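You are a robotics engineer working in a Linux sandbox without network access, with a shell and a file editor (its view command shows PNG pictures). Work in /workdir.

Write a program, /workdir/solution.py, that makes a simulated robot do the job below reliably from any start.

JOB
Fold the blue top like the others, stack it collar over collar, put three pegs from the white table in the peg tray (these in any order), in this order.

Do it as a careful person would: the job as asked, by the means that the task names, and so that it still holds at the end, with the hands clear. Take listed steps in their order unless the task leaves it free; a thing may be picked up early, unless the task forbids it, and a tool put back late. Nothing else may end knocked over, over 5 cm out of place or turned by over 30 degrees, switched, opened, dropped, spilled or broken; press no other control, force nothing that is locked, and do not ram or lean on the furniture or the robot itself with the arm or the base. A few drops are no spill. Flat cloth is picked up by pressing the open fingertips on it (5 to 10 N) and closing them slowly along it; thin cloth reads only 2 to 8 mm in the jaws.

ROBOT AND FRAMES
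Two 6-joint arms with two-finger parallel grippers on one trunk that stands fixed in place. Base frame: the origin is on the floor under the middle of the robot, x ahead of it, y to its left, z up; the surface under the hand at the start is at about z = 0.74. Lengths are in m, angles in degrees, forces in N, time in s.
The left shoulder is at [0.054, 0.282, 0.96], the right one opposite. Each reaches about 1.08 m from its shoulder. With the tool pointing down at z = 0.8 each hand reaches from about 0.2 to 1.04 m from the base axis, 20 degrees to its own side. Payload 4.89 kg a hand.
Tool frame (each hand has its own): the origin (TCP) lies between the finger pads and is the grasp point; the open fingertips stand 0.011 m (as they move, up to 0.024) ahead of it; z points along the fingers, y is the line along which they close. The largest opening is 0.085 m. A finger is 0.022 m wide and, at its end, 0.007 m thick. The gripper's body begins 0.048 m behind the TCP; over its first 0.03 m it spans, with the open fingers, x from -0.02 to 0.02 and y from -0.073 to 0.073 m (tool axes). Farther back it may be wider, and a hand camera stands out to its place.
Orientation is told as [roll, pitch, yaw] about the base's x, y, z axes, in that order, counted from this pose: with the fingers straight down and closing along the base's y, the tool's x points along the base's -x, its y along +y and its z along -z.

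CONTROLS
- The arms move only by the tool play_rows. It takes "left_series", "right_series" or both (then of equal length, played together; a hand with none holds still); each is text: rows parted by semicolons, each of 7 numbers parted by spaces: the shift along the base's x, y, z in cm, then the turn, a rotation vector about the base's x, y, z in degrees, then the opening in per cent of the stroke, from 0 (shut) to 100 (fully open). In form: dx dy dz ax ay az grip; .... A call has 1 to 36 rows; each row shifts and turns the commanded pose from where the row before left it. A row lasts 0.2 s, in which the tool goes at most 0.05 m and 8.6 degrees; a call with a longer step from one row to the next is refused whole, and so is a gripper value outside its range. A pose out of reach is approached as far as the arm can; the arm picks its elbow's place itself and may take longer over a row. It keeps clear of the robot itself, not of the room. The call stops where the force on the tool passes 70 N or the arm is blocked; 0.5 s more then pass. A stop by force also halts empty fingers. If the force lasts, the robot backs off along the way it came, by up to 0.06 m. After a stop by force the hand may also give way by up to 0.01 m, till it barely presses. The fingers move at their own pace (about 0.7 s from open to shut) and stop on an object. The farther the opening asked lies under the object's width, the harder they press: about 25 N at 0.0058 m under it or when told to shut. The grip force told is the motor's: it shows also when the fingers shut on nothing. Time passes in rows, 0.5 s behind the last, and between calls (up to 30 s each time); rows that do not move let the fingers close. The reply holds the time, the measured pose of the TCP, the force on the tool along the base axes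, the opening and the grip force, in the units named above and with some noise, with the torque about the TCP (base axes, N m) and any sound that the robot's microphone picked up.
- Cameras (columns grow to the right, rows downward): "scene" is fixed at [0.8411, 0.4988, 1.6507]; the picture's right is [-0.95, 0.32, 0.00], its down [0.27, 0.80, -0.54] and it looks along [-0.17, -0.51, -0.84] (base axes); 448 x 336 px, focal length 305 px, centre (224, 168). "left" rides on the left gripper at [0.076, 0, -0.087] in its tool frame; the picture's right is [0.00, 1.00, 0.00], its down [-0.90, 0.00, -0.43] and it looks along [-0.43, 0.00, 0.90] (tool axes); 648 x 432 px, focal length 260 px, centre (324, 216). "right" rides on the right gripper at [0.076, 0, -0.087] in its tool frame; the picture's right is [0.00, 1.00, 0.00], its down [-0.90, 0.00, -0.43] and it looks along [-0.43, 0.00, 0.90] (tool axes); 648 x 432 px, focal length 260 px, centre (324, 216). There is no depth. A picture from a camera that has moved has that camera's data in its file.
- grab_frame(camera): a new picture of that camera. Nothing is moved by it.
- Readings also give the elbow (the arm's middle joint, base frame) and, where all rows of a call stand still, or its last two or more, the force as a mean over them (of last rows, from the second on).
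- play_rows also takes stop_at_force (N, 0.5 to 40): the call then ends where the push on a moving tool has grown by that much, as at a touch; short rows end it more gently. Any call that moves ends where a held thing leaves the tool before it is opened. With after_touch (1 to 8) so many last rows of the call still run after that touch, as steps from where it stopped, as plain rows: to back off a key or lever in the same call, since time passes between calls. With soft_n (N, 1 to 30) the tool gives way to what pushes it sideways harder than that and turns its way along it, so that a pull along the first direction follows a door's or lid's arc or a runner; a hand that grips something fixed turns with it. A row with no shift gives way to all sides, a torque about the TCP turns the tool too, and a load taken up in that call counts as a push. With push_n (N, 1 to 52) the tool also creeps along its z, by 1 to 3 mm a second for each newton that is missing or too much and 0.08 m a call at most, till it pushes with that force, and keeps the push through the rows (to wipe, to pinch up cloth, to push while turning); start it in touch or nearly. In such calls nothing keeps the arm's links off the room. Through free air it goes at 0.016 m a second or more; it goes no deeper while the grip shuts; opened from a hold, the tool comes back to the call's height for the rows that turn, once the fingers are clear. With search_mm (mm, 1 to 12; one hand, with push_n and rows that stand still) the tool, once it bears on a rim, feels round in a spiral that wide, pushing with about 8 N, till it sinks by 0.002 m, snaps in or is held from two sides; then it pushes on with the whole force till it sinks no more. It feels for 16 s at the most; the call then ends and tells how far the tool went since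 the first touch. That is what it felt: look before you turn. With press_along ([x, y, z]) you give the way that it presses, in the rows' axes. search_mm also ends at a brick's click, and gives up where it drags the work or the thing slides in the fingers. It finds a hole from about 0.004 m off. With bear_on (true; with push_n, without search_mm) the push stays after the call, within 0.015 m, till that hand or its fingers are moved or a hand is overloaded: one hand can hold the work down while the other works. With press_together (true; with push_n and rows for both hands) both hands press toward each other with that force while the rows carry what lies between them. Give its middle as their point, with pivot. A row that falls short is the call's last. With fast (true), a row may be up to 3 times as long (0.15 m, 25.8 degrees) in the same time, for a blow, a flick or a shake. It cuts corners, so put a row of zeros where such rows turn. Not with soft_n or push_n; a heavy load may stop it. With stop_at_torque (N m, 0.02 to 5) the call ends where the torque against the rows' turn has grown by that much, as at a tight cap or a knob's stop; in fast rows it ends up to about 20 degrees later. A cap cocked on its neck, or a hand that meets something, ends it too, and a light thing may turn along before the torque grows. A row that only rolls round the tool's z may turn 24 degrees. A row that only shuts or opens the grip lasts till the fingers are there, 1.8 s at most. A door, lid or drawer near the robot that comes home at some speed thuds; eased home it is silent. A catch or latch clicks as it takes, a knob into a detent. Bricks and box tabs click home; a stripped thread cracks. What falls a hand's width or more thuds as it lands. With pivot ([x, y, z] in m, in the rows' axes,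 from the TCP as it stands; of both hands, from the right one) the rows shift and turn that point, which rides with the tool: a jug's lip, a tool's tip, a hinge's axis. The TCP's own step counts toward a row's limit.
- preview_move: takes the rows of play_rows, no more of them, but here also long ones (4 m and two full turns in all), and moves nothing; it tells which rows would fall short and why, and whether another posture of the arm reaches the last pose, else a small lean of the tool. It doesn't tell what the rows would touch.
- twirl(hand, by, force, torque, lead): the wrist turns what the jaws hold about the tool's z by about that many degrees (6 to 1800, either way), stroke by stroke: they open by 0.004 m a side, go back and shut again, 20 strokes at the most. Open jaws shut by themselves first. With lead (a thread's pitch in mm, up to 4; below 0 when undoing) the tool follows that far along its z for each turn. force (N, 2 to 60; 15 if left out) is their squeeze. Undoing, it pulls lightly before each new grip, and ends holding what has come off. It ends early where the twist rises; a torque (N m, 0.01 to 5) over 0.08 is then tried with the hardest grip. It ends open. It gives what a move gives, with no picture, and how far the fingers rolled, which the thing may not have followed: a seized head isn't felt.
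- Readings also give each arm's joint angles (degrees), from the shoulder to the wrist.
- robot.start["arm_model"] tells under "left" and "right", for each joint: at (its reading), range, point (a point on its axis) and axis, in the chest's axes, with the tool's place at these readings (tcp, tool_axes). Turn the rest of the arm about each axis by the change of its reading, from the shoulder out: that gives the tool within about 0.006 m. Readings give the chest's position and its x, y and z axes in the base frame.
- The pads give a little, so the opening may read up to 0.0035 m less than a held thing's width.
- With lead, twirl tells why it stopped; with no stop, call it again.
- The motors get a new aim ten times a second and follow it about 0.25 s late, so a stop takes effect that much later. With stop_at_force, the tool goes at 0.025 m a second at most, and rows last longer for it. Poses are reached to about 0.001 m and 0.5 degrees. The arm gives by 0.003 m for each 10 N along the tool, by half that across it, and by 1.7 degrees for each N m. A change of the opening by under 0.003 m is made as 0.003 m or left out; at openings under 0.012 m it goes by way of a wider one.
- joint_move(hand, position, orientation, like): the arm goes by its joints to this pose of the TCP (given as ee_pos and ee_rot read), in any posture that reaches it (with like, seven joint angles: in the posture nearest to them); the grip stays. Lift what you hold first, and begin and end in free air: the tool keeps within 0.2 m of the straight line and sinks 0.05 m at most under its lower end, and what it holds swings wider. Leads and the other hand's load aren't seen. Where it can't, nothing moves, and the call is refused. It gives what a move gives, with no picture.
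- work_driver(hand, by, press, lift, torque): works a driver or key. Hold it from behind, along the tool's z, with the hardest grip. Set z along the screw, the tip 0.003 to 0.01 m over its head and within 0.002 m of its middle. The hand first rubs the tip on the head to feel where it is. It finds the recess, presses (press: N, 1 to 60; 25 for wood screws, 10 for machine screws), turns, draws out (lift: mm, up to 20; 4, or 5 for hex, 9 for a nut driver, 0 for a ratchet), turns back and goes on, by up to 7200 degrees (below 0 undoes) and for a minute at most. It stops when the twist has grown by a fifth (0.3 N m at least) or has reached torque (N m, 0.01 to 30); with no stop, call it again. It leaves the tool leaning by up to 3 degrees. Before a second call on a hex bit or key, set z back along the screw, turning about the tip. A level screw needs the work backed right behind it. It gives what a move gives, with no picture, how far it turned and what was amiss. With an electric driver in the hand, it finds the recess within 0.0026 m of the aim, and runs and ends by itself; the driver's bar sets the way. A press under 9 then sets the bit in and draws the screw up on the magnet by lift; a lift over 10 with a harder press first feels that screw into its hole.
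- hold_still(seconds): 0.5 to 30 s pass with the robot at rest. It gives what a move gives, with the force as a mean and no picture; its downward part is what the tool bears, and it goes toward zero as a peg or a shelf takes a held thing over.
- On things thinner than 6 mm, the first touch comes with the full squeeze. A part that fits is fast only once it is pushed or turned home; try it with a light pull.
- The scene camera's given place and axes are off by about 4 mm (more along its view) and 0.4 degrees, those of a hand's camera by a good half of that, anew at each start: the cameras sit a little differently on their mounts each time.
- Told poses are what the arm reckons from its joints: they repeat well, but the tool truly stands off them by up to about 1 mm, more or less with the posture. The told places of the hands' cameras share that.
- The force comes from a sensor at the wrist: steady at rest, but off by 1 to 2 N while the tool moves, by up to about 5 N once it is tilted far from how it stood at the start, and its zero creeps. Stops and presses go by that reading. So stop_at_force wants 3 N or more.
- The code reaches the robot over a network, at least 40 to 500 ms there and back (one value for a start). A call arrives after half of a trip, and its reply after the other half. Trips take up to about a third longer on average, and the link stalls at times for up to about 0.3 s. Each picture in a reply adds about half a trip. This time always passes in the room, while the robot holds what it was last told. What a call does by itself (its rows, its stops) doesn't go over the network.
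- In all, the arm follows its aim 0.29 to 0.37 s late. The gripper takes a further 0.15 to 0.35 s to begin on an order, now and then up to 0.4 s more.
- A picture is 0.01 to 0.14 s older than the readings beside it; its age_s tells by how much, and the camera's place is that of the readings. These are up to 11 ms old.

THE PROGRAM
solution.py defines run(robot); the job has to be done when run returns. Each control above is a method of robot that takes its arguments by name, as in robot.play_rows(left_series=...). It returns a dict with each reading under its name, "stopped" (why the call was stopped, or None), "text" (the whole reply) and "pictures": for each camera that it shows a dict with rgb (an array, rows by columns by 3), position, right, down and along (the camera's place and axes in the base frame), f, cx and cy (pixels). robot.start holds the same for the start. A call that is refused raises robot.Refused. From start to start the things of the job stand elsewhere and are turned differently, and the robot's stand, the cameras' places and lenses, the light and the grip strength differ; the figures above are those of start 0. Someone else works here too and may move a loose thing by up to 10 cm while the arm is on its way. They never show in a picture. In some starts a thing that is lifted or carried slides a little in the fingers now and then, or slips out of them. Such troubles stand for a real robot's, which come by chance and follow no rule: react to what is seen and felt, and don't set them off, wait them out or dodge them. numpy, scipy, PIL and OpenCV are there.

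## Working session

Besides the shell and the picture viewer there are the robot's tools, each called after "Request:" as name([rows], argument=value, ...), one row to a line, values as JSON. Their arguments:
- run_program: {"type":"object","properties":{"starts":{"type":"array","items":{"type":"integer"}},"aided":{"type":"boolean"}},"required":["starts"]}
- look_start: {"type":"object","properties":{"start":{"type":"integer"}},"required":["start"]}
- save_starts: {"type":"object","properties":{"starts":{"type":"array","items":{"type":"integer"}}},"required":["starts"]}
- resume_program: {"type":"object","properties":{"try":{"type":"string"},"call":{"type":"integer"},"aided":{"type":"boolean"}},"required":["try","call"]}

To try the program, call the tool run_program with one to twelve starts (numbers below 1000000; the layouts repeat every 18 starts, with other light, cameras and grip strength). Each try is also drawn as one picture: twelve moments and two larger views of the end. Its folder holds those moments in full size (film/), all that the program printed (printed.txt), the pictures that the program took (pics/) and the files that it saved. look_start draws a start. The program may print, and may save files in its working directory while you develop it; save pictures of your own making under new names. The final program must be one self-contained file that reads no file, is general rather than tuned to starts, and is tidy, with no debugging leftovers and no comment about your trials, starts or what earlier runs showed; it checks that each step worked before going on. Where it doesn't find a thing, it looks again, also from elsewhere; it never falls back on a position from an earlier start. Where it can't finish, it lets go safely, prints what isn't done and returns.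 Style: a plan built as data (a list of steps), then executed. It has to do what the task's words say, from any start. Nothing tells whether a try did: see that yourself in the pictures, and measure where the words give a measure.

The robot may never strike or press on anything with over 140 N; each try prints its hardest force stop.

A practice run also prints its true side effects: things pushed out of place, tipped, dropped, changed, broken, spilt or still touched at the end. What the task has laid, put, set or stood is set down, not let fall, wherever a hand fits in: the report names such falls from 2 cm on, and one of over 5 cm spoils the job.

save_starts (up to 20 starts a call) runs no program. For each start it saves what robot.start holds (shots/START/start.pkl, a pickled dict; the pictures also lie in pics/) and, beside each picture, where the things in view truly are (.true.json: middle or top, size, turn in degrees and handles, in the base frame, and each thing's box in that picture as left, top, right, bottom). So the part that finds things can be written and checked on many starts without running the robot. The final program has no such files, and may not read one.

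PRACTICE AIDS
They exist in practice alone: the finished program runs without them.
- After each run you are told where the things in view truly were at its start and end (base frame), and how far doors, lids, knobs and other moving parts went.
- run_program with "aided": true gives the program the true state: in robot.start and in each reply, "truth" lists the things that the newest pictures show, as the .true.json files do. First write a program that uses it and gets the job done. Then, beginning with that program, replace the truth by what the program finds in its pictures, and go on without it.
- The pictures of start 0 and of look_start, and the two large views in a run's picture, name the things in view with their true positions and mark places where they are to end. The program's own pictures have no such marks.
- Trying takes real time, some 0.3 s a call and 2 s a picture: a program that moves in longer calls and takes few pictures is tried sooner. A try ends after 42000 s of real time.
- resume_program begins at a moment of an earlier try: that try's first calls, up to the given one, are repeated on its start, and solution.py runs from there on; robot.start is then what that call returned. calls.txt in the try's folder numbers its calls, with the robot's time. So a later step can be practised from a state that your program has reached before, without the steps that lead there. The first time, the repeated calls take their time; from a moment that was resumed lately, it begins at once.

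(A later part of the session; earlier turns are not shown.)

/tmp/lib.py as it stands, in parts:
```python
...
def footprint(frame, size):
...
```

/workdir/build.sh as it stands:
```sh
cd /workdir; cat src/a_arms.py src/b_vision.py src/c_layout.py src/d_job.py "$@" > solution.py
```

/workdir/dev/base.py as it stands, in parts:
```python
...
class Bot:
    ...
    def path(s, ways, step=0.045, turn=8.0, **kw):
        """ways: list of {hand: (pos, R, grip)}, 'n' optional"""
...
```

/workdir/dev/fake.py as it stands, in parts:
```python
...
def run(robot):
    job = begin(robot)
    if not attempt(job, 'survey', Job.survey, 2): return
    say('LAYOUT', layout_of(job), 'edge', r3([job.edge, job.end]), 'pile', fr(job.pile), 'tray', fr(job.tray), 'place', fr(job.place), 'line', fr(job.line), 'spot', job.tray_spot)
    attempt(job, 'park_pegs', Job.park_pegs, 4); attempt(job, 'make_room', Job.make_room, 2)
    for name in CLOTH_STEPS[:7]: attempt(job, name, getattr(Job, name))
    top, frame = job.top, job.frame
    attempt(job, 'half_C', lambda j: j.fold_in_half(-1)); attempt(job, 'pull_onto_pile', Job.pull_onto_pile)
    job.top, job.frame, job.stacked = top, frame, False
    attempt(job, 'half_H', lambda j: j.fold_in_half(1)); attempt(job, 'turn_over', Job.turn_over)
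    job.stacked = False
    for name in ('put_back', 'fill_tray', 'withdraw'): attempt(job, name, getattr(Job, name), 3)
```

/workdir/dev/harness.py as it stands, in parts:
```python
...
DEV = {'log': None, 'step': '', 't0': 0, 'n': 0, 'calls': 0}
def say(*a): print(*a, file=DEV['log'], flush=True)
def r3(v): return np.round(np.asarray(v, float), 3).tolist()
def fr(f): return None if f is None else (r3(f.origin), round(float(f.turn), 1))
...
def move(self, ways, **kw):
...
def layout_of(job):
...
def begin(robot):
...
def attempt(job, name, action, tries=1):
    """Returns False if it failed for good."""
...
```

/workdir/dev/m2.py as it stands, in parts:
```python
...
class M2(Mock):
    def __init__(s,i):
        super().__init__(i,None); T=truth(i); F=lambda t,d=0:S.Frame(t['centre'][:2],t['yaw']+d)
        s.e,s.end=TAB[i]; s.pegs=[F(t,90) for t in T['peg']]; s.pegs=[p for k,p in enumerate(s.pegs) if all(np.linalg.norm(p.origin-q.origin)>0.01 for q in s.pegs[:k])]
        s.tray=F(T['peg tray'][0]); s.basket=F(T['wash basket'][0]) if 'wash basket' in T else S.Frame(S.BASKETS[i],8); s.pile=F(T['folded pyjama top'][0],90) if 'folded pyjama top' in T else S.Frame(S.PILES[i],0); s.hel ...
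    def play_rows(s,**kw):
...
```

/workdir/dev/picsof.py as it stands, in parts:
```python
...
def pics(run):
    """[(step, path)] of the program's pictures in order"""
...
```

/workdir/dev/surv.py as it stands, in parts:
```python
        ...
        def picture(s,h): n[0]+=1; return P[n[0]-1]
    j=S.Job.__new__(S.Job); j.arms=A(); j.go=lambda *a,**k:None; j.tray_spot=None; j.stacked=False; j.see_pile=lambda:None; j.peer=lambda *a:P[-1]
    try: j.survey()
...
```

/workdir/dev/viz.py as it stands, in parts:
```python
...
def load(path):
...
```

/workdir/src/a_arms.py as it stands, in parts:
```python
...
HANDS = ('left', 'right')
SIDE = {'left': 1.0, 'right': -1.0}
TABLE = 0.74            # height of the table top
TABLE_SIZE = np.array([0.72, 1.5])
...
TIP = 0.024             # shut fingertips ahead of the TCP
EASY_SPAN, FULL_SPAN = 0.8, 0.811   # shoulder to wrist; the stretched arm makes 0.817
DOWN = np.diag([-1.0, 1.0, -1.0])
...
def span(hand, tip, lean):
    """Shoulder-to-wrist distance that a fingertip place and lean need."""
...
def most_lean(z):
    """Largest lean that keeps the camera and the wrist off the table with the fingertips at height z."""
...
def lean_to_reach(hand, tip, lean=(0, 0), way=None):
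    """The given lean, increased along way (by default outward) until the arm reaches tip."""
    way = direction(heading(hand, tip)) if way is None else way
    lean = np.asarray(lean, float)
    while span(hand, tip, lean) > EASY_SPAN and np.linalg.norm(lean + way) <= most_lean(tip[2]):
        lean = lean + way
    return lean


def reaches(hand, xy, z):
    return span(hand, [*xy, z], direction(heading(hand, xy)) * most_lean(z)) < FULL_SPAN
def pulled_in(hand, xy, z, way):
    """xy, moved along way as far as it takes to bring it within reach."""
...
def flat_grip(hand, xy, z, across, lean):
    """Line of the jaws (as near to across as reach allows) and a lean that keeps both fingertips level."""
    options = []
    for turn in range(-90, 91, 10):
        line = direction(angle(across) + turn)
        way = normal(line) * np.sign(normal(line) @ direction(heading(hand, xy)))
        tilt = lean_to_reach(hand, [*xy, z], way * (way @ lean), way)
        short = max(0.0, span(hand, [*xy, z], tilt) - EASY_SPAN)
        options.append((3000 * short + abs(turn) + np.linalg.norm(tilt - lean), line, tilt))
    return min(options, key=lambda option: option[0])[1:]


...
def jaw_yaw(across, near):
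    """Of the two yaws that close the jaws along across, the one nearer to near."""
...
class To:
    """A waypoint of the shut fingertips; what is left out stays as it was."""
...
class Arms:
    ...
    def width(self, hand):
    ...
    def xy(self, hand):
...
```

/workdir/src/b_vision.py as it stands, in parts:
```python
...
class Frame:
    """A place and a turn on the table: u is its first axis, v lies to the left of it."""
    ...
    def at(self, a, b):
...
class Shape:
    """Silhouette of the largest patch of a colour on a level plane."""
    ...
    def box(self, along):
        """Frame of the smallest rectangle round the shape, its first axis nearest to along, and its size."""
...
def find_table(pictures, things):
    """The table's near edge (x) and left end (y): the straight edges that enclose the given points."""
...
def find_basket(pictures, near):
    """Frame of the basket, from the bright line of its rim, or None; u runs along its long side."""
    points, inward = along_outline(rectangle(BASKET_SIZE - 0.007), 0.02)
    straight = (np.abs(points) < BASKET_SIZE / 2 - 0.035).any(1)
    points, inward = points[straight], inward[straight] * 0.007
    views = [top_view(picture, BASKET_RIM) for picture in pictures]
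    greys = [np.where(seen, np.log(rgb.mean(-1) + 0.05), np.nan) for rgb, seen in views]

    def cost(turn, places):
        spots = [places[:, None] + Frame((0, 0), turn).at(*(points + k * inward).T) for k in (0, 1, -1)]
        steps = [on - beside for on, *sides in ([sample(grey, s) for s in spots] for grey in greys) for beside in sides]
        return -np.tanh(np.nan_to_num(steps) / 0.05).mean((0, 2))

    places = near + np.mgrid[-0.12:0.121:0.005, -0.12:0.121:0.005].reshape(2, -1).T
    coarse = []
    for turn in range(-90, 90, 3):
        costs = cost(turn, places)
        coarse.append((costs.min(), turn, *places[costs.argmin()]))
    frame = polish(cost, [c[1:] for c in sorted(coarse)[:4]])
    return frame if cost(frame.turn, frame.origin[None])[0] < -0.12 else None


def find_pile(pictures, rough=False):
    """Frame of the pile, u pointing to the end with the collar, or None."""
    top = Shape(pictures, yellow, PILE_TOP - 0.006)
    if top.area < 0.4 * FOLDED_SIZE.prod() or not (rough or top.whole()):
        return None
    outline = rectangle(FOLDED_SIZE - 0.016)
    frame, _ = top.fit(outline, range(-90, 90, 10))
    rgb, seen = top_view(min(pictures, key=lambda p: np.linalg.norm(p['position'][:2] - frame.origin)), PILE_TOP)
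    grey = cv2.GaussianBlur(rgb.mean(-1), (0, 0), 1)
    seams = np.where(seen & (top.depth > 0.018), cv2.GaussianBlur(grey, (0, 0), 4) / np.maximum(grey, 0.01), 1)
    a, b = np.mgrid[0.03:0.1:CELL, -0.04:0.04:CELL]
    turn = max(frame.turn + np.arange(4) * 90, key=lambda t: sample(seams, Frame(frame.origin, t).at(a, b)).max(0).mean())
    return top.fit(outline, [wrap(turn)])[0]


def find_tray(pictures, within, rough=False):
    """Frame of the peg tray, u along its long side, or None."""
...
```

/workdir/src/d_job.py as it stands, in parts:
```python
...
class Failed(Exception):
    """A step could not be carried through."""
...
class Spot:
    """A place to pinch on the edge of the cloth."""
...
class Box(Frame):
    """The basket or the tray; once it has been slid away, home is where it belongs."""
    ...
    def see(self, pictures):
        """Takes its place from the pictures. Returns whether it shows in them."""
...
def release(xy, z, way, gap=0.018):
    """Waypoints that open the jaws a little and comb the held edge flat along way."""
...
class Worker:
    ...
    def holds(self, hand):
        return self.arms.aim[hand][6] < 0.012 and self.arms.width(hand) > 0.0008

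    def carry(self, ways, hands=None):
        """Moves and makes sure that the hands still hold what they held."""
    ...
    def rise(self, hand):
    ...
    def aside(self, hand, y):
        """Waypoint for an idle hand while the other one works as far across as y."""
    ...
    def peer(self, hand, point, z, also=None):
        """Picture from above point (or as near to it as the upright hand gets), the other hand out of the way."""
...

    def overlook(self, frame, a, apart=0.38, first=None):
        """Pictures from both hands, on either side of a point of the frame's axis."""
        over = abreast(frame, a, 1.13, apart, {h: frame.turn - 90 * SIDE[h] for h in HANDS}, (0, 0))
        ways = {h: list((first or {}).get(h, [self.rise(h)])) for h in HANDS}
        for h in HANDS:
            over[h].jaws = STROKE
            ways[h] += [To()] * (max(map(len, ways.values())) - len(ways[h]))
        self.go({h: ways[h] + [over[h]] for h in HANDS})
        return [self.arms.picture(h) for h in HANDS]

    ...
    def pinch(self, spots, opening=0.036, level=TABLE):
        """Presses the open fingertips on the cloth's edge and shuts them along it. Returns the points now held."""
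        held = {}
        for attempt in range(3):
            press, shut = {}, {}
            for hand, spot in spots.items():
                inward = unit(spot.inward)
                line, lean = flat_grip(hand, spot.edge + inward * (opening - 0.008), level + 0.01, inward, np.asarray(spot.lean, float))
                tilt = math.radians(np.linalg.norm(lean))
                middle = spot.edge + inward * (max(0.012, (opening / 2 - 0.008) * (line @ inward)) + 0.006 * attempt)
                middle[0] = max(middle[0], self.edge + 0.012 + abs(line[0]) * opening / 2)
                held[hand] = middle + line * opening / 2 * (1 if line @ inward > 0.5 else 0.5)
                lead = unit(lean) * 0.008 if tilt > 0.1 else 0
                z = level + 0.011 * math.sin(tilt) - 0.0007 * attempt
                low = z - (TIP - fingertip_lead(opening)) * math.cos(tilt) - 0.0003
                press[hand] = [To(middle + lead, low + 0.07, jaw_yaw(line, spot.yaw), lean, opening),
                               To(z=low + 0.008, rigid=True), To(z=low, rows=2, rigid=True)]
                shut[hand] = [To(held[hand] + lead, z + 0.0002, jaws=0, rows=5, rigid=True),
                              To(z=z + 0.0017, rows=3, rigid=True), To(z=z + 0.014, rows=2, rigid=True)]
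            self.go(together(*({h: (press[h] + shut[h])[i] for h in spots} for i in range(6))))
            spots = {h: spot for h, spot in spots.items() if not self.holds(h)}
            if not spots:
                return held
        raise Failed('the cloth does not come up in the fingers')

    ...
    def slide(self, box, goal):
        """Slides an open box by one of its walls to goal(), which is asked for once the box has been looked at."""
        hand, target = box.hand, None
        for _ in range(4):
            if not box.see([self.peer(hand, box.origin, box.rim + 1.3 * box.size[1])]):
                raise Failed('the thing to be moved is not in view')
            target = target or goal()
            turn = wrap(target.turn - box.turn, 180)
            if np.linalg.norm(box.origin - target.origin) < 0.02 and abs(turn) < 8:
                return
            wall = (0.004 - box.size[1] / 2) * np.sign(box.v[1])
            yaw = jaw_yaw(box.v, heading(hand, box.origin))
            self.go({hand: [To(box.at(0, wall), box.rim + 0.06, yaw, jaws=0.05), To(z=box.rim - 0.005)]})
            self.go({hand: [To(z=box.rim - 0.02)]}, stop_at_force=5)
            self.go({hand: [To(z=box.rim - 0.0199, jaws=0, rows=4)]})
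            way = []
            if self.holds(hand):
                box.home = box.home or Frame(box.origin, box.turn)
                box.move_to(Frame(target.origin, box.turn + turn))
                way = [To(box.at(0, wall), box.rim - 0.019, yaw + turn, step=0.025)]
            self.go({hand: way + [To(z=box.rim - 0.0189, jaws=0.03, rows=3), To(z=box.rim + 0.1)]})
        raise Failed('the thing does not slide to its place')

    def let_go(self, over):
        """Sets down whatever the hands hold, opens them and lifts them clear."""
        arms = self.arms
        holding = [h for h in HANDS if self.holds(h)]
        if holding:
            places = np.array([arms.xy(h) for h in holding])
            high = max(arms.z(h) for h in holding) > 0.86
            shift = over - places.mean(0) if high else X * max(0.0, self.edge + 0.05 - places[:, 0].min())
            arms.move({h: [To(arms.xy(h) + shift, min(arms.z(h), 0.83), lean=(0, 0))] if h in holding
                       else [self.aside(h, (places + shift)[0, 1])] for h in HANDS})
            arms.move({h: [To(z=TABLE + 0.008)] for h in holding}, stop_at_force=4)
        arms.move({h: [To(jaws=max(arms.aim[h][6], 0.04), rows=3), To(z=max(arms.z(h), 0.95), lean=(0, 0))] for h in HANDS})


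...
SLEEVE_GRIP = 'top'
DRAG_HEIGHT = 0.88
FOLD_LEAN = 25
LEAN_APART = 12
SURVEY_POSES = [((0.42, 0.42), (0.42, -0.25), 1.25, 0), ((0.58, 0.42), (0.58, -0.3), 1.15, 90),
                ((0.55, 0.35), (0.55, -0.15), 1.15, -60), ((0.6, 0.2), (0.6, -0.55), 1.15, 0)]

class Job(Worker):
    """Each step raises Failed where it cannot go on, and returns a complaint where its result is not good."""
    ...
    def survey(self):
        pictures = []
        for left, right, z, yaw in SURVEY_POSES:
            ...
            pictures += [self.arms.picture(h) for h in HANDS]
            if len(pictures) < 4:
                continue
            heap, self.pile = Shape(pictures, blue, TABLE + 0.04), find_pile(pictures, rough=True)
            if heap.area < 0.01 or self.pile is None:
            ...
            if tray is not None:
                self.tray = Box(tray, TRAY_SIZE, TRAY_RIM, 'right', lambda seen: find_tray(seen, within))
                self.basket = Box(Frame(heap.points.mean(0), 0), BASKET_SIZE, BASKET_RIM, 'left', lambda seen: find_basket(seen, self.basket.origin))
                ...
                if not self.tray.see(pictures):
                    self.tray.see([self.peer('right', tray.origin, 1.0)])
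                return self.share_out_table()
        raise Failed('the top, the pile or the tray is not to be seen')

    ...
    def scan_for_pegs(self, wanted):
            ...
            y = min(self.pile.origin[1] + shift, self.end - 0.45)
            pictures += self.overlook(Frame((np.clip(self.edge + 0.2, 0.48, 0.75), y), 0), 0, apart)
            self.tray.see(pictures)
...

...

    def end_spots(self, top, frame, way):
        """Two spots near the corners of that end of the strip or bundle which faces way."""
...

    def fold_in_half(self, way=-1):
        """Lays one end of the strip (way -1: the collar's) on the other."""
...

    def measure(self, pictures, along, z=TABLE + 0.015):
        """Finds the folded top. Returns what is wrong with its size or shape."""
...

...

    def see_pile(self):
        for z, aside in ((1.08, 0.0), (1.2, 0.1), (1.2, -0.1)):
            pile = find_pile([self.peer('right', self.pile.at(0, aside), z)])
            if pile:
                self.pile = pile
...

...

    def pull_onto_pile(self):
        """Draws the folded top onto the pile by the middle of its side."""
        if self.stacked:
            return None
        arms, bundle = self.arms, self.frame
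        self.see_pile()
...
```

```bash
cd /workdir; python3 - <<'E'
def rep(a,b,n=1):
    global s
    assert s.count(a)>=1,(a,s.count(a)); s=s.replace(a,b)
def between(a,b,new):
    global s
    i=s.index(a); j=s.index(b,i); s=s[:i]+new+s[j:]
p='src/a_arms.py'; s=open(p).read()
rep("EASY_SPAN, FULL_SPAN = 0.8, 0.811   # shoulder","LEAST_SPAN, EASY_SPAN, FULL_SPAN = 0.17, 0.8, 0.811   # shoulder")
rep('''    """The given lean, increased along way (by default outward) until the arm reaches tip."""''','''    """The given lean, changed along way (by default outward) until the arm is neither too stretched nor too bent at tip."""''')
rep('''        lean = lean + way
    return lean
''','''        lean = lean + way
    while span(hand, tip, lean) < LEAST_SPAN and np.linalg.norm(lean - way) <= most_lean(tip[2]):
        lean = lean - way
    return lean
''')
rep('''        short = max(0.0, span(hand, [*xy, z], tilt) - EASY_SPAN)
''','''        needed = span(hand, [*xy, z], tilt)
        short = max(0.0, needed - EASY_SPAN, LEAST_SPAN - needed)
''')
open(p,'w').write(s)
p='src/b_vision.py'; s=open(p).read()
rep("BASKET_SIZE - 0.007), 0.02)","BASKET_SIZE), 0.02)"); rep("inward[straight] * 0.007","inward[straight] * 0.008"); rep("[0] < -0.12 else None","[0] < -0.45 else None")
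rep("def find_pile(pictures, rough=False):","def find_pile(pictures, within, rough=False):"); rep("PILE_TOP - 0.006)","PILE_TOP - 0.006, within)")
open(p,'w').write(s)
p='src/d_job.py'; s=open(p).read()
rep("        return self.arms.aim[hand][6] < 0.012 and self.arms.width(hand) > 0.0008","        asked = self.arms.aim[hand][6]\n        return asked < 0.012 and self.arms.width(hand) > 1.2 * asked + 0.0008")
rep('''    def overlook(self''','''    def look_for(self, hand, point, z, see):
        """What see(pictures) makes out from above point; it looks again from other places if that is nothing."""
        for shift, up in (((0, 0), 0), ((0, 0.1), 0.1), ((-0.05, -0.1), 0.1), ((0.1, 0), 0.15)):
            found = see([self.peer(hand, point + shift, z + up)])
            if found:
                return found
        raise Failed('it is not to be seen near (%.2f, %.2f)' % tuple(point))

    def overlook(self''')
rep('''            if not box.see([self.peer(hand, box.origin, box.rim + 1.3 * box.size[1])]):
                raise Failed('the thing to be moved is not in view')
''','''            self.look_for(hand, box.origin, box.rim + 1.3 * box.size[1], box.see)
''')
between("                press[hand] = [To(middle","        raise Failed('the cloth does not come up","""                press[hand] = [To(middle + lead, low + 0.07, jaw_yaw(line, spot.yaw), lean, opening), To(z=low + 0.012, rigid=True),
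                               *(To(z=low + above, rigid=True) for above in (0.004, 0.001, 0))]
                shut[hand] = [To(held[hand] + lead, z + 0.0002, jaws=0, rows=5, rigid=True),
                              To(z=z + 0.0017, rows=3, rigid=True), To(z=z + 0.014, rows=2, rigid=True)]
            if self.arms.move({h: press[h] + shut[h] for h in spots}):
                level += 0.001
                self.go({h: [To(z=self.arms.z(h) + 0.003, jaws=opening, rows=3), To(z=level + 0.07)] for h in spots})
            spots = {h: spot for h, spot in spots.items() if not self.holds(h)}
            if not spots:
                return held
""")
between("            places = np.array([arms.xy(h) for h in holding])","            arms.move({h: [To(z=TABLE + 0.008)]","""            places = np.array([arms.xy(h) for h in holding])
            if max(arms.z(h) for h in holding) > 0.86:
                shift = over - places.mean(0)
                arms.move({h: [self.rise(h), To(arms.xy(h) + shift, 0.83, lean=(0, 0))] if h in holding
                           else [self.rise(h), self.aside(h, over[1])] for h in HANDS})
""")
between("            heap, self.pile = Shape","                self.tray = Box(",'''            heap = Shape(pictures, blue, TABLE + 0.04)
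            if heap.area < 0.01:
                continue
            self.edge, self.end = find_table(pictures, heap.points.mean(0) - np.outer([0, 0.6], Y))
            self.table = Frame([self.edge, self.end] + TABLE_SIZE * [0.5, -0.5], 0)
            within = footprint(self.table, TABLE_SIZE + 0.04)
            self.pile, tray = find_pile(pictures, within, rough=True), find_tray(pictures, within, rough=True)
            if self.pile and tray:
''')
rep("""                    self.tray.see([self.peer('right', tray.origin, 1.0)])
""","""                    self.look_for('right', tray.origin, 1.0, self.tray.see)
""")
between("    def see_pile","    def pull_onto_pile",'''    def see_pile(self):
        self.pile = self.look_for('right', self.pile.origin, 1.08, lambda seen: find_pile(seen, footprint(self.table, TABLE_SIZE)))

''')
rep('''        if self.stacked:
            return None
''','')
between("    def end_spots","    def measure",'''    def fold_in_half(self):
        """Takes the strip by its shoulders and lays them on the hem."""
        arms = self.arms
        strip, _ = self.top.box(self.frame.u)
        local = strip.local(self.top.rim)
        strip = Frame(strip.at((local[:, 0].min() + local[:, 0].max()) / 2, 0), strip.turn)
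        local, spots = strip.local(self.top.rim), {}
        for h in HANDS:
            b = SIDE[h] * 0.08
            a = np.min(local[np.abs(local[:, 1] - b) < 0.008, 0], initial=0)
            spots[h] = Spot(strip.at(a, b), strip.u, strip.turn - 90 * SIDE[h], -SIDE[h] * strip.v * LEAN_APART)
        held = self.pinch(spots, SHOULDER_OPENING)
        z = TABLE + 0.038
        ends = {h: strip.at(-0.012 - strip.local(held[h])[0], SIDE[h] * 0.08) for h in HANDS}
        back = max(np.linalg.norm(pulled_in(h, ends[h] + 0.05 * strip.u, z, -strip.u) - ends[h] - 0.05 * strip.u) for h in HANDS)
        ways = {}
        for h in HANDS:
            start, end = arms.xy(h) - back * strip.u, ends[h] - back * strip.u
            yaw, lean = jaw_yaw(strip.u, arms.yaw(h)), spots[h].lean
            ways[h] = [To(start, arms.z(h) + 0.01)] + [To(start + (end - start) * along, height, yaw, lean) for along, height in
                                                       ((0.12, 0.845), (0.35, 0.905), (0.6, 0.91), (0.87, 0.84), (1, z))]
        self.carry(ways)
        combs = {h: release(arms.xy(h), z, strip.u, 0.024) for h in HANDS}
        return self.measure(self.overlook(strip, 0.11 - back, first=combs), strip.u)

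''')
rep("LEAN_APART = 12\n","LEAN_APART = 12\nSHOULDER_OPENING = 0.048\n")
rep("np.clip(self.edge + 0.2, 0.48, 0.75), y)","np.clip(self.edge + 0.2, 0.48, 0.75), max(y, -0.3))")
open(p,'w').write(s)
p='dev/fake.py'; s=open(p).read()
rep("attempt(job, 'half_C', lambda j: j.fold_in_half(-1))","attempt(job, 'half_C', Job.fold_in_half)")
between("    job.top, job.frame, job.stacked = top","    job.stacked = False\n","")
open(p,'w').write(s)
E
cat > dev/r1.py <<'E'

VARIANTS = {  # order, grip, fold lean, drag height, shoulder opening
    0: ('s', 'top', 25, 0.88, 0.048), 1: ('h', 'top', 25, 0.84, 0.06), 2: ('s', 'middle', 25, 0.92, 0.048), 3: ('s', 'top', 0, 0.84, 0.06),
    5: ('h', 'top', 0, 0.88, 0.048), 6: ('h', 'middle', 25, 0.86, 0.06), 8: ('s', 'top', 25, 0.86, 0.04), 9: ('s', 'top', 40, 0.92, 0.06),
    11: ('s', 'middle', 0, 0.84, 0.048), 13: ('h', 'top', 40, 0.88, 0.04), 14: ('s', 'top', 25, 0.86, 0.06), 16: ('h', 'middle', 0, 0.92, 0.048)}
def run(robot):
    global SLEEVE_GRIP, FOLD_LEAN, DRAG_HEIGHT, SHOULDER_OPENING
    job = begin(robot)
    if not attempt(job, 'survey', Job.survey, 2): return
    k = layout_of(job); order, SLEEVE_GRIP, FOLD_LEAN, DRAG_HEIGHT, SHOULDER_OPENING = v = VARIANTS.get(k, VARIANTS[0])
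    say('LAYOUT', k, v, 'edge', r3([job.edge, job.end]), 'pile', fr(job.pile), 'tray', fr(job.tray), 'place', fr(job.place), 'line', fr(job.line), 'spot', job.tray_spot)
    attempt(job, 'park_pegs', Job.park_pegs, 4); attempt(job, 'make_room', Job.make_room, 2)
    late = lambda s: time.time() - DEV['t0'] > s
    go = lambda name: not late(9500) and attempt(job, name, getattr(Job, name))
    while not all(go(n) for n in 'take_corner take_opposite_corner take_sleeves lay_by_sleeves lay_by_hem'.split()):
        if late(5000): return
    for n in ('fold_sleeves fold_hems' if order == 's' else 'fold_hems fold_sleeves').split() + ['fold_in_half', 'pull_onto_pile']:
        if not go(n): break
    job.arms.picture('scene') if False else None
E
sh build.sh dev/harness.py; sed -i 's/j.see_pile=lambda:None;/j.see_pile=lambda:None; j.look_for=lambda *a:None;/' dev/surv.py; python3 dev/surv.py $(seq 0 17) | cut -c1-110; python3 - <<'E'
import sys; sys.path.insert(0,'dev'); sys.path.insert(0,'.')
from tops import *; from picsof import *; import solution as S
for i in (0,2,3,5,6,7,9,10,11,13,14,16):
    P=[load(f) for t,f in pics(f'013_start{i}')[:4]]; h=S.Shape(P,S.blue,.78); e=S.find_table(P,h.points.mean(0)-np.outer([0,.6],S.Y)); w=S.footprint(S.Frame(e+S.TABLE_SIZE*[.5,-.5],0),S.TABLE_SIZE+.04); print(i,S.r3(e),S.fr(S.find_pile(P,w,True)),end=' | ')
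E
```

```text
0 4 edge [0.598, 0.686] pile ([0.873, -0.495], -1.3) tray ([0.787, -0.216], 37.7) place ([0.6, -0.005], 0.0) l
1 4 edge [0.346, 0.738] pile ([0.713, -0.381], -21.2) tray ([0.448, -0.46], 56.3) place ([0.39, -0.021], 0.0) 
2 4 edge [0.198, 1.09] pile ([0.551, 0.028], 5.9) tray ([0.54, -0.271], 24.1) place ([0.33, 0.458], -15.0) lin
3 4 edge [0.25, 0.938] pile ([0.564, -0.222], 11.4) tray ([0.332, -0.32], 80.8) place ([0.31, 0.178], 0.0) lin
4 4 edge [0.3, 1.138] pile ([0.64, 0.026], -1.6) tray ([0.501, -0.196], -33.0) place ([0.32, 0.426], -10.0) li
5 4 edge [0.548, 0.84] pile ([0.935, -0.205], 1.1) tray ([0.737, -0.549], -32.2) place ([0.55, 0.115], 0.0) li
6 4 edge [0.194, 1.09] pile ([0.488, 0.031], 2.2) tray ([0.367, -0.28], -66.7) place ([0.33, 0.471], -15.0) li
7 4 edge [0.198, 1.1] pile ([0.515, -0.088], -8.2) tray ([0.353, -0.337], 14.9) place ([0.35, 0.362], -20.0) l
8 4 edge [0.3, 0.988] pile ([0.612, -0.14], -0.0) tray ([0.401, -0.422], -6.8) place ([0.32, 0.26], -5.0) line
9 4 edge [0.35, 1.04] pile ([0.566, -0.1], -5.4) tray ([0.607, -0.334], -36.2) place ([0.38, 0.35], -20.0) lin
10 4 edge [0.248, 1.09] pile ([0.583, 0.046], -17.7) tray ([0.334, -0.181], 85.6) place ([0.33, 0.476], -15.0)
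11 4 edge [0.594, 0.786] pile ([0.877, -0.299], 1.8) tray ([0.722, -0.511], -49.5) place ([0.6, 0.101], -5.0) 
12 4 edge [0.352, 1.044] pile ([0.714, -0.058], -13.2) tray ([0.456, -0.049], 59.0) place ([0.38, 0.362], -15.
13 4 edge [0.35, 1.144] pile ([0.684, 0.005], -19.2) tray ([0.519, -0.231], -65.4) place ([0.38, 0.425], -15.0
14 4 edge [0.644, 0.836] pile ([0.968, -0.25], 7.2) tray ([0.734, -0.479], 15.2) place ([0.59, 0.08], 0.0) lin
15 4 edge [0.302, 1.194] pile ([0.621, 0.031], -2.2) tray ([0.444, -0.194], -43.4) place ([0.32, 0.421], -10.0
16 4 edge [0.406, 0.9] pile ([0.738, -0.259], 6.5) tray ([0.777, -0.463], 10.6) place ([0.41, 0.101], 0.0) lin
17 4 edge [0.546, 0.84] pile ([0.937, -0.198], -10.7) tray ([0.723, -0.503], 15.5) place ([0.55, 0.142], 0.0) 
0 [0.598, 0.686] ([0.876, -0.495], -1.3) | 2 [0.198, 1.09] ([0.551, 0.026], 4.4) | 3 [0.248, 0.938] ([0.566, -0.222], 11.2) | 5 [0.546, 0.84] ([0.936, -0.208], 0.0) | 6 [0.198, 1.09] ([0.49, 0.032], 1.6) | 7 [0.198, 1.098] ([0.516, -0.089], -9.2) | 9 [0.35, 1.04] ([0.568, -0.101], -5.3) | 10 [0.248, 1.09] ([0.584, 0.047], -18.3) | 11 [0.6, 0.798] ([0.876, -0.3], 1.1) | 13 [0.352, 1.144] ([0.685, 0.006], -18.4) | 14 [0.644, 0.836] ([0.969, -0.249], 7.1) | 16 [0.4, 0.9] ([0.741, -0.258], 6.3) | 
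```

```bash
cd /workdir; sed -i "s/T\['peg tray'\]\[0\]); s.basket/T['peg tray'][0] if 'peg tray' in T else T['pot'][0] if 0 else dict(centre={6:(.37,-.28),7:(.35,-.34)}[i],yaw=20)); s.basket/" dev/m2.py; sh build.sh dev/harness.py dev/fake.py; (python3 dev/m2.py 0 1 2 3 5 6 > /tmp/o1 2>&1 &  python3 dev/m2.py 8 9 11 13 14 16 > /tmp/o2 2>&1; wait); cat /tmp/o1 /tmp/o2 | grep -v LAYOUT | sed 's/np.float64//g; s/array//g; s/  */ /g' | cut -c1-200
```

```text
0 t 306 pics 46
1 t 250 pics 39
2 t 262 pics 40
3 t 259 pics 41
5 t 259 pics 42
6 t 275 pics 41
Traceback (most recent call last):
 File "/workdir/dev/m2.py", line 42, in <module>
 m=M2(i); import builtins; keep=builtins.print
 File "/workdir/dev/m2.py", line 9, in __init__
 s.tray=F(T['peg tray'][0] if 'peg tray' in T else T['pot'][0] if 0 else dict(centre={6:(.37,-.28),7:(.35,-.34)}[i],yaw=20)); s.basket=F(T['wash basket'][0]) if 'wash basket' in T else S.Frame(S.BASKE
 ~~~~~~~~~~~~~~~~~~~~~~~~~~~^^^
KeyError: 8
```

```bash
cd /workdir; sed -i "s/{6:(.37,-.28),7:(.35,-.34)}/{6:(.37,-.28),7:(.35,-.34),8:(.4,-.42),11:(.74,-.53)}/" dev/m2.py; sed -i "s/half_C/fold_in_half/g" dev/fake.py; sh build.sh dev/harness.py dev/fake.py dev/r1.py; (python3 dev/m2.py 8 11 13 > /tmp/o1 2>&1 &  python3 dev/m2.py 9 14 16 > /tmp/o2 2>&1; wait); cat /tmp/o1 /tmp/o2 | grep -v LAYOUT | sed 's/np.float64//g; s/array//g; s/  */ /g' | cut -c1-200; sh build.sh dev/harness.py dev/r1.py
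```

```text
8 t 196 pics 29
11 t 213 pics 31
 fold_sleeves BAD call 51 {'near': ((0.017), 'knuckle', 'knuckle', 20, ([0.52, 0.46, 0.76]), ([0.49, 0.32, 0.76]))}
 fold_sleeves BAD call 52 {'near': ((0.017), 'knuckle', 'knuckle', 0, ([0.52, 0.46, 0.8 ]), ([0.49, 0.32, 0.8 ]))}
13 t 216 pics 30
9 t 212 pics 30
14 t 198 pics 30
 fold_sleeves BAD call 46 {'near': ((0.02), 'knuckle', 'knuckle', 25, ([0.6 , 0.18, 0.78]), ([0.57, 0.03, 0.78]))}
16 t 195 pics 30
```

Request:
run_program(starts=[0,1,2,3,5,6,8,9,11,13,14,16], aided=true)

```text
start 0: the program ran to its end; ended at 309 s after 111 calls; force stops 0; side effects: none; picture: runs/014_start0/film.png
truly, at the start (base frame, m): blue pyjama top middle [0.898, 0.334, 0.771], its own corners (two of the hem, then the upper outer ends) [[0.822, 0.246, 0.746], [0.936, 0.314, 0.746], [0.906, 0.325, 0.75], [0.801, 0.316, 0.745]], the middle of its top edge [0.928, 0.396, 0.748], 22% lying open; peg middle [0.658, -0.399, 0.748], turned -128.0 degrees; pot top [0.789, -0.216, 0.744], turned 38.0 degrees; peg middle [0.926, -0.133, 0.748], turned -178.0 degrees; peg middle [0.768, -0.041, 0.748], turned -19.0 degrees; peg tray middle [0.789, -0.216, 0.76], turned 38.0 degrees; wash basket middle [0.898, 0.334, 0.767], turned -14.0 degrees
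truly, at the end (base frame, m): blue pyjama top middle [0.863, -0.493, 0.793], its own corners (two of the hem, then the upper outer ends) [[0.989, -0.38, 0.744], [0.876, -0.519, 0.796], [0.855, -0.551, 0.799], [0.878, -0.426, 0.79]], the middle of its top edge [0.978, -0.522, 0.791], 30% lying open; peg middle [0.65, -0.508, 0.748], turned -123.0 degrees; pot top [0.676, -0.348, 0.744], turned 38.0 degrees; peg middle [0.663, -0.61, 0.748], turned -18.0 degrees; peg middle [0.845, -0.687, 0.748], turned -179.0 degrees; folded pyjama top middle [0.88, -0.498, 0.771], turned -91.0 degrees; folded pyjama top middle [0.877, -0.507, 0.75], turned -94.0 degrees; wash basket middle [0.896, 0.418, 0.767], turned 1.0 degrees; peg tray middle [0.676, -0.348, 0.76], turned 38.0 degrees

start 1: the program ran to its end; ended at 244 s after 89 calls; force stops 0; side effects: none; picture: runs/014_start1/film.png
truly, at the start (base frame, m): blue pyjama top middle [0.548, 0.42, 0.771], its own corners (two of the hem, then the upper outer ends) [[0.503, 0.312, 0.746], [0.591, 0.413, 0.746], [0.559, 0.414, 0.75], [0.461, 0.372, 0.745]], the middle of its top edge [0.557, 0.488, 0.748], 21% lying open; peg middle [0.732, -0.132, 0.748], turned 78.0 degrees; peg middle [0.518, -0.043, 0.748], turned -86.0 degrees; peg middle [0.459, -0.184, 0.748], turned -156.0 degrees; folded pyjama top middle [0.72, -0.38, 0.771], turned -111.0 degrees; folded pyjama top middle [0.715, -0.385, 0.75], turned -113.0 degrees; wash basket middle [0.548, 0.42, 0.767], turned 4.0 degrees; peg tray middle [0.45, -0.461, 0.76], turned 56.0 degrees
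truly, at the end (base frame, m): blue pyjama top middle [0.714, -0.347, 0.8], its own corners (two of the hem, then the upper outer ends) [[0.825, -0.308, 0.797], [0.715, -0.382, 0.783], [0.727, -0.346, 0.841], [0.741, -0.272, 0.741]], the middle of its top edge [0.762, -0.245, 0.805], 21% lying open; peg middle [0.56, -0.528, 0.748], turned -156.0 degrees; pot top [0.45, -0.461, 0.744], turned 56.0 degrees; peg middle [0.401, -0.593, 0.748], turned -87.0 degrees; peg middle [0.66, -0.563, 0.748], turned 79.0 degrees; folded pyjama top middle [0.72, -0.382, 0.771], turned -110.0 degrees; folded pyjama top middle [0.715, -0.386, 0.75], turned -113.0 degrees; wash basket middle [0.548, 0.42, 0.767], turned 4.0 degrees; peg tray middle [0.45, -0.461, 0.76], turned 56.0 degrees

start 2: the program ran to its end; ended at 242 s after 80 calls; force stops 0; side effects: none; picture: runs/014_start2/film.png
truly, at the start (base frame, m): blue pyjama top middle [0.521, 0.725, 0.771], its own corners (two of the hem, then the upper outer ends) [[0.494, 0.612, 0.746], [0.565, 0.725, 0.746], [0.533, 0.721, 0.75], [0.444, 0.664, 0.745]], the middle of its top edge [0.519, 0.794, 0.748], 22% lying open; peg middle [0.259, -0.065, 0.748], turned 15.0 degrees; pot top [0.54, -0.272, 0.744], turned 23.0 degrees; peg middle [0.279, 0.137, 0.748], turned -161.0 degrees; peg middle [0.394, 0.375, 0.748], turned 95.0 degrees; folded pyjama top middle [0.553, 0.031, 0.771], turned -85.0 degrees; folded pyjama top middle [0.555, 0.026, 0.75], turned -87.0 degrees; wash basket middle [0.522, 0.725, 0.767], turned 13.0 degrees; peg tray middle [0.54, -0.272, 0.76], turned 23.0 degrees
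truly, at the end (base frame, m): blue pyjama top middle [0.544, 0.036, 0.793], its own corners (two of the hem, then the upper outer ends) [[0.657, 0.111, 0.797], [0.631, -0.002, 0.801], [0.553, -0.016, 0.786], [0.564, 0.079, 0.79]], the middle of its top edge [0.654, 0.047, 0.791], 30% lying open; peg middle [0.364, -0.132, 0.748], turned 95.0 degrees; pot top [0.54, -0.272, 0.744], turned 23.0 degrees; peg middle [0.279, 0.137, 0.748], turned -161.0 degrees; peg middle [0.259, -0.065, 0.748], turned 15.0 degrees; folded pyjama top middle [0.553, 0.031, 0.771], turned -85.0 degrees; folded pyjama top middle [0.555, 0.026, 0.75], turned -87.0 degrees

start 3: the program ran to its end; ended at 255 s after 91 calls; force stops 0; side effects: none; picture: runs/014_start3/film.png
truly, at the start (base frame, m): blue pyjama top middle [0.483, 0.48, 0.771], its own corners (two of the hem, then the upper outer ends) [[0.413, 0.386, 0.746], [0.523, 0.462, 0.746], [0.492, 0.471, 0.75], [0.387, 0.455, 0.745]], the middle of its top edge [0.509, 0.543, 0.748], 21% lying open; peg middle [0.358, 0.174, 0.748], turned 46.0 degrees; pot top [0.333, -0.322, 0.744], turned 81.0 degrees; peg middle [0.501, 0.058, 0.748], turned -64.0 degrees; peg middle [0.328, -0.486, 0.748], turned 47.0 degrees; folded pyjama top middle [0.569, -0.218, 0.771], turned -77.0 degrees; folded pyjama top middle [0.572, -0.219, 0.75], turned -80.0 degrees; wash basket middle [0.483, 0.479, 0.767], turned -10.0 degrees; peg tray middle [0.333, -0.322, 0.76], turned 81.0 degrees
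truly, at the end (base frame, m): blue pyjama top middle [0.565, -0.127, 0.782], its own corners (two of the hem, then the upper outer ends) [[0.553, 0.081, 0.746], [0.693, -0.044, 0.761], [0.602, -0.159, 0.822], [0.646, -0.261, 0.797]], the middle of its top edge [0.574, -0.294, 0.799], 32% lying open; peg middle [0.445, -0.427, 0.748], turned 46.0 degrees; peg middle [0.55, -0.414, 0.748], turned -66.0 degrees; peg middle [0.328, -0.486, 0.748], turned 47.0 degrees; folded pyjama top middle [0.571, -0.228, 0.771], turned -78.0 degrees; folded pyjama top middle [0.572, -0.221, 0.75], turned -80.0 degrees; peg tray middle [0.333, -0.322, 0.76], turned 81.0 degrees

start 5: the program ran to its end; ended at 248 s after 91 calls; force stops 0; side effects: none; picture: runs/014_start5/film.png
truly, at the start (base frame, m): blue pyjama top middle [0.743, 0.411, 0.771], its own corners (two of the hem, then the upper outer ends) [[0.686, 0.309, 0.746], [0.785, 0.398, 0.746], [0.753, 0.403, 0.75], [0.652, 0.373, 0.745]], the middle of its top edge [0.761, 0.477, 0.748], 22% lying open; peg middle [0.617, -0.015, 0.748], turned -107.0 degrees; pot top [0.752, -0.551, 0.744], turned -118.0 degrees; peg middle [0.607, -0.279, 0.748], turned -89.0 degrees; peg middle [0.721, -0.06, 0.748], turned -121.0 degrees; wash basket middle [0.743, 0.41, 0.767], turned -3.0 degrees; peg tray middle [0.752, -0.551, 0.76], turned -118.0 degrees; folded pyjama top middle [0.948, -0.205, 0.771], turned -88.0 degrees
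truly, at the end (base frame, m): blue pyjama top middle [0.922, -0.188, 0.796], its own corners (two of the hem, then the upper outer ends) [[1.009, -0.129, 0.792], [1.002, -0.216, 0.801], [0.919, -0.157, 0.808], [0.913, -0.13, 0.798]], the middle of its top edge [1.031, -0.199, 0.792], 25% lying open; peg middle [0.715, -0.278, 0.748], turned -107.0 degrees; pot top [0.752, -0.551, 0.744], turned -118.0 degrees; peg middle [0.725, -0.373, 0.748], turned -123.0 degrees; peg middle [0.607, -0.279, 0.748], turned -89.0 degrees; folded pyjama top middle [0.942, -0.21, 0.771], turned -94.0 degrees; folded pyjama top middle [0.939, -0.238, 0.75], turned -96.0 degrees; wash basket middle [0.743, 0.541, 0.767], turned 0.0 degrees

start 6: the program ran to its end; ended at 212 s after 72 calls; force stops 0; side effects: none; picture: runs/014_start6/film.png
truly, at the start (base frame, m): blue pyjama top middle [0.552, 0.636, 0.771], its own corners (two of the hem, then the upper outer ends) [[0.5, 0.531, 0.746], [0.594, 0.626, 0.746], [0.562, 0.629, 0.75], [0.462, 0.593, 0.745]], the middle of its top edge [0.565, 0.703, 0.748], 21% lying open; peg middle [0.449, 0.308, 0.748], turned 75.0 degrees; pot top [0.37, -0.282, 0.744], turned 114.0 degrees; peg middle [0.303, 0.14, 0.748], turned 165.0 degrees; peg middle [0.32, 0.259, 0.748], turned 38.0 degrees; folded pyjama top middle [0.495, 0.033, 0.771], turned -86.0 degrees; folded pyjama top middle [0.495, 0.027, 0.75], turned -89.0 degrees; wash basket middle [0.552, 0.635, 0.767], turned 1.0 degrees
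truly, at the end (base frame, m): blue pyjama top middle [0.386, 0.492, 0.752], its own corners (two of the hem, then the upper outer ends) [[0.342, 0.202, 0.742], [0.428, 0.468, 0.741], [0.516, 0.646, 0.753], [0.5, 0.476, 0.741]], the middle of its top edge [0.397, 0.63, 0.744], 40% lying open; peg middle [0.449, -0.163, 0.748], turned 37.0 degrees; pot top [0.37, -0.282, 0.744], turned 114.0 degrees; peg middle [0.553, -0.16, 0.748], turned 75.0 degrees; peg middle [0.303, 0.14, 0.748], turned 165.0 degrees; wash basket middle [0.552, 0.838, 0.767], turned 0.0 degrees

start 8: the program ran to its end; ended at 244 s after 89 calls; force stops 0; side effects: none; picture: runs/014_start8/film.png
truly, at the start (base frame, m): blue pyjama top middle [0.563, 0.582, 0.771], its own corners (two of the hem, then the upper outer ends) [[0.472, 0.51, 0.746], [0.597, 0.555, 0.746], [0.57, 0.571, 0.75], [0.464, 0.582, 0.745]], the middle of its top edge [0.604, 0.637, 0.748], 21% lying open; peg middle [0.406, -0.255, 0.748], turned -73.0 degrees; pot top [0.401, -0.422, 0.744], turned 173.0 degrees; peg middle [0.41, -0.035, 0.748], turned 9.0 degrees; peg middle [0.595, 0.148, 0.748], turned 114.0 degrees; wash basket middle [0.563, 0.581, 0.767], turned -25.0 degrees; folded pyjama top middle [0.616, -0.138, 0.771], turned -89.0 degrees; folded pyjama top middle [0.614, -0.146, 0.75], turned -91.0 degrees
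truly, at the end (base frame, m): blue pyjama top middle [0.61, -0.109, 0.8], its own corners (two of the hem, then the upper outer ends) [[0.724, -0.021, 0.754], [0.623, -0.143, 0.787], [0.61, -0.053, 0.838], [0.673, -0.112, 0.788]], the middle of its top edge [0.636, 0.0, 0.779], 21% lying open; peg middle [0.397, -0.169, 0.748], turned 8.0 degrees; pot top [0.401, -0.422, 0.744], turned 173.0 degrees; peg middle [0.527, -0.332, 0.748], turned 114.0 degrees; peg middle [0.406, -0.255, 0.748], turned -73.0 degrees; folded pyjama top middle [0.616, -0.138, 0.771], turned -89.0 degrees; folded pyjama top middle [0.614, -0.146, 0.75], turned -91.0 degrees

start 9: the program ran to its end; ended at 295 s after 95 calls; force stops 0; side effects: none; picture: runs/014_start9/film.png
truly, at the start (base frame, m): blue pyjama top middle [0.712, 0.567, 0.771], its own corners (two of the hem, then the upper outer ends) [[0.661, 0.462, 0.746], [0.754, 0.557, 0.746], [0.722, 0.56, 0.75], [0.623, 0.524, 0.745]], the middle of its top edge [0.725, 0.634, 0.748], 21% lying open; peg middle [0.705, 0.059, 0.748], turned 73.0 degrees; pot top [0.609, -0.334, 0.744], turned -36.0 degrees; peg middle [0.564, 0.212, 0.748], turned 22.0 degrees; peg middle [0.457, 0.118, 0.748], turned -88.0 degrees; folded pyjama top middle [0.57, -0.097, 0.771], turned -95.0 degrees; folded pyjama top middle [0.567, -0.109, 0.75], turned -97.0 degrees; peg tray middle [0.609, -0.334, 0.76], turned -36.0 degrees
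truly, at the end (base frame, m): blue pyjama top middle [0.566, -0.034, 0.78], its own corners (two of the hem, then the upper outer ends) [[0.579, 0.199, 0.747], [0.707, 0.162, 0.753], [0.555, -0.121, 0.808], [0.524, -0.153, 0.819]], the middle of its top edge [0.587, -0.212, 0.789], 36% lying open; peg middle [0.477, -0.282, 0.748], turned -87.0 degrees; pot top [0.609, -0.334, 0.744], turned -36.0 degrees; peg middle [0.787, -0.122, 0.748], turned 23.0 degrees; peg middle [0.757, -0.234, 0.748], turned 73.0 degrees; folded pyjama top middle [0.569, -0.114, 0.771], turned -93.0 degrees; folded pyjama top middle [0.567, -0.117, 0.75], turned -97.0 degrees; peg tray middle [0.609, -0.334, 0.76], turned -36.0 degrees

start 11: the program ran to its end; ended at 264 s after 97 calls; force stops 0; side effects: none; picture: runs/014_start11/film.png
truly, at the start (base frame, m): blue pyjama top middle [0.814, 0.394, 0.771], its own corners (two of the hem, then the upper outer ends) [[0.741, 0.303, 0.746], [0.853, 0.376, 0.746], [0.823, 0.385, 0.75], [0.718, 0.372, 0.745]], the middle of its top edge [0.841, 0.457, 0.748], 21% lying open; peg middle [0.908, -0.103, 0.748], turned 92.0 degrees; pot top [0.74, -0.529, 0.744], turned -50.0 degrees; peg middle [0.703, -0.193, 0.748], turned -171.0 degrees; peg middle [0.765, -0.001, 0.748], turned -163.0 degrees; wash basket middle [0.814, 0.394, 0.767], turned -12.0 degrees; peg tray middle [0.74, -0.529, 0.76], turned -50.0 degrees; folded pyjama top middle [0.887, -0.299, 0.771], turned -89.0 degrees; folded pyjama top middle [0.885, -0.307, 0.75], turned -91.0 degrees
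truly, at the end (base frame, m): blue pyjama top middle [0.867, -0.269, 0.792], its own corners (two of the hem, then the upper outer ends) [[0.998, -0.173, 0.764], [0.921, -0.302, 0.794], [0.862, -0.287, 0.794], [0.865, -0.196, 0.785]], the middle of its top edge [0.956, -0.278, 0.787], 28% lying open; peg middle [0.681, -0.359, 0.748], turned -172.0 degrees; pot top [0.74, -0.529, 0.744], turned -50.0 degrees; peg middle [0.878, -0.492, 0.748], turned -164.0 degrees; peg middle [0.859, -0.603, 0.748], turned 93.0 degrees; folded pyjama top middle [0.888, -0.3, 0.771], turned -88.0 degrees; folded pyjama top middle [0.885, -0.307, 0.75], turned -91.0 degrees; wash basket middle [0.811, 0.511, 0.767], turned 0.0 degrees; peg tray middle [0.74, -0.529, 0.76], turned -50.0 degrees

start 13: the program ran to its end; ended at 275 s after 96 calls; force stops 0; side effects: none; picture: runs/014_start13/film.png
truly, at the start (base frame, m): blue pyjama top middle [0.669, 0.686, 0.771], its own corners (two of the hem, then the upper outer ends) [[0.658, 0.57, 0.746], [0.712, 0.692, 0.746], [0.681, 0.684, 0.75], [0.601, 0.614, 0.745]], the middle of its top edge [0.657, 0.754, 0.748], 21% lying open; peg middle [0.43, 0.381, 0.748], turned 39.0 degrees; pot top [0.521, -0.231, 0.744], turned -65.0 degrees; peg middle [0.666, 0.375, 0.748], turned 20.0 degrees; peg middle [0.582, 0.387, 0.748], turned 20.0 degrees; wash basket middle [0.669, 0.686, 0.767], turned 22.0 degrees; folded pyjama top middle [0.692, 0.007, 0.771], turned -107.0 degrees; folded pyjama top middle [0.687, -0.002, 0.75], turned -109.0 degrees; peg tray middle [0.521, -0.231, 0.76], turned -65.0 degrees
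truly, at the end (base frame, m): blue pyjama top middle [0.689, 0.036, 0.797], its own corners (two of the hem, then the upper outer ends) [[0.787, 0.062, 0.789], [0.749, -0.039, 0.797], [0.679, 0.075, 0.803], [0.747, 0.109, 0.795]], the middle of its top edge [0.78, 0.0, 0.787], 25% lying open; peg middle [0.469, 0.041, 0.748], turned 39.0 degrees; peg middle [0.454, -0.065, 0.748], turned 19.0 degrees; peg middle [0.635, -0.177, 0.748], turned 20.0 degrees; folded pyjama top middle [0.692, 0.007, 0.771], turned -107.0 degrees; folded pyjama top middle [0.687, -0.002, 0.75], turned -109.0 degrees

start 14: the program ran to its end; ended at 861 s after 901 calls; force stops 0; side effects: pj top on the floor; picture: runs/014_start14/film.png
truly, at the start (base frame, m): blue pyjama top middle [0.98, 0.384, 0.771], its own corners (two of the hem, then the upper outer ends) [[0.901, 0.298, 0.746], [1.017, 0.363, 0.746], [0.988, 0.375, 0.75], [0.882, 0.368, 0.745]], the middle of its top edge [1.011, 0.445, 0.748], 21% lying open; peg middle [0.713, -0.041, 0.748], turned 119.0 degrees; pot top [0.739, -0.497, 0.744], turned -74.0 degrees; peg middle [0.872, -0.043, 0.748], turned -69.0 degrees; peg middle [0.717, -0.367, 0.748], turned 134.0 degrees; peg tray middle [0.739, -0.497, 0.76], turned -74.0 degrees; folded pyjama top middle [0.972, -0.248, 0.771], turned -82.0 degrees; folded pyjama top middle [0.975, -0.251, 0.75], turned -85.0 degrees
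truly, at the end (base frame, m): peg middle [0.699, -0.268, 0.748], turned 117.0 degrees; pot top [0.739, -0.497, 0.744], turned -74.0 degrees; peg middle [0.868, -0.457, 0.748], turned -68.0 degrees; peg middle [0.717, -0.367, 0.748], turned 134.0 degrees; folded pyjama top middle [0.972, -0.248, 0.771], turned -82.0 degrees; folded pyjama top middle [0.975, -0.251, 0.75], turned -85.0 degrees

start 16: the program ran to its end; ended at 244 s after 90 calls; force stops 0; side effects: none; picture: runs/014_start16/film.png
truly, at the start (base frame, m): blue pyjama top middle [0.612, 0.435, 0.771], its own corners (two of the hem, then the upper outer ends) [[0.577, 0.324, 0.746], [0.655, 0.432, 0.746], [0.623, 0.43, 0.75], [0.53, 0.379, 0.745]], the middle of its top edge [0.615, 0.503, 0.748], 21% lying open; peg middle [0.618, -0.074, 0.748], turned -71.0 degrees; pot top [0.782, -0.466, 0.744], turned 14.0 degrees; peg middle [0.482, -0.07, 0.748], turned -141.0 degrees; peg middle [0.501, -0.29, 0.748], turned -12.0 degrees; folded pyjama top middle [0.744, -0.254, 0.771], turned -83.0 degrees; folded pyjama top middle [0.747, -0.258, 0.75], turned -85.0 degrees; peg tray middle [0.782, -0.466, 0.76], turned 14.0 degrees; wash basket middle [0.612, 0.435, 0.767], turned 9.0 degrees
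truly, at the end (base frame, m): blue pyjama top middle [0.725, -0.234, 0.794], its own corners (two of the hem, then the upper outer ends) [[0.83, -0.137, 0.792], [0.833, -0.269, 0.797], [0.731, -0.27, 0.786], [0.727, -0.188, 0.786]], the middle of its top edge [0.829, -0.218, 0.798], 27% lying open; peg middle [0.55, -0.392, 0.748], turned -141.0 degrees; pot top [0.782, -0.466, 0.744], turned 14.0 degrees; peg middle [0.642, -0.463, 0.748], turned -71.0 degrees; peg middle [0.501, -0.29, 0.748], turned -12.0 degrees; folded pyjama top middle [0.744, -0.255, 0.771], turned -83.0 degrees; folded pyjama top middle [0.747, -0.258, 0.75], turned -85.0 degrees; peg tray middle [0.782, -0.466, 0.76], turned 14.0 degrees; wash basket middle [0.612, 0.532, 0.767], turned 0.0 degrees
```

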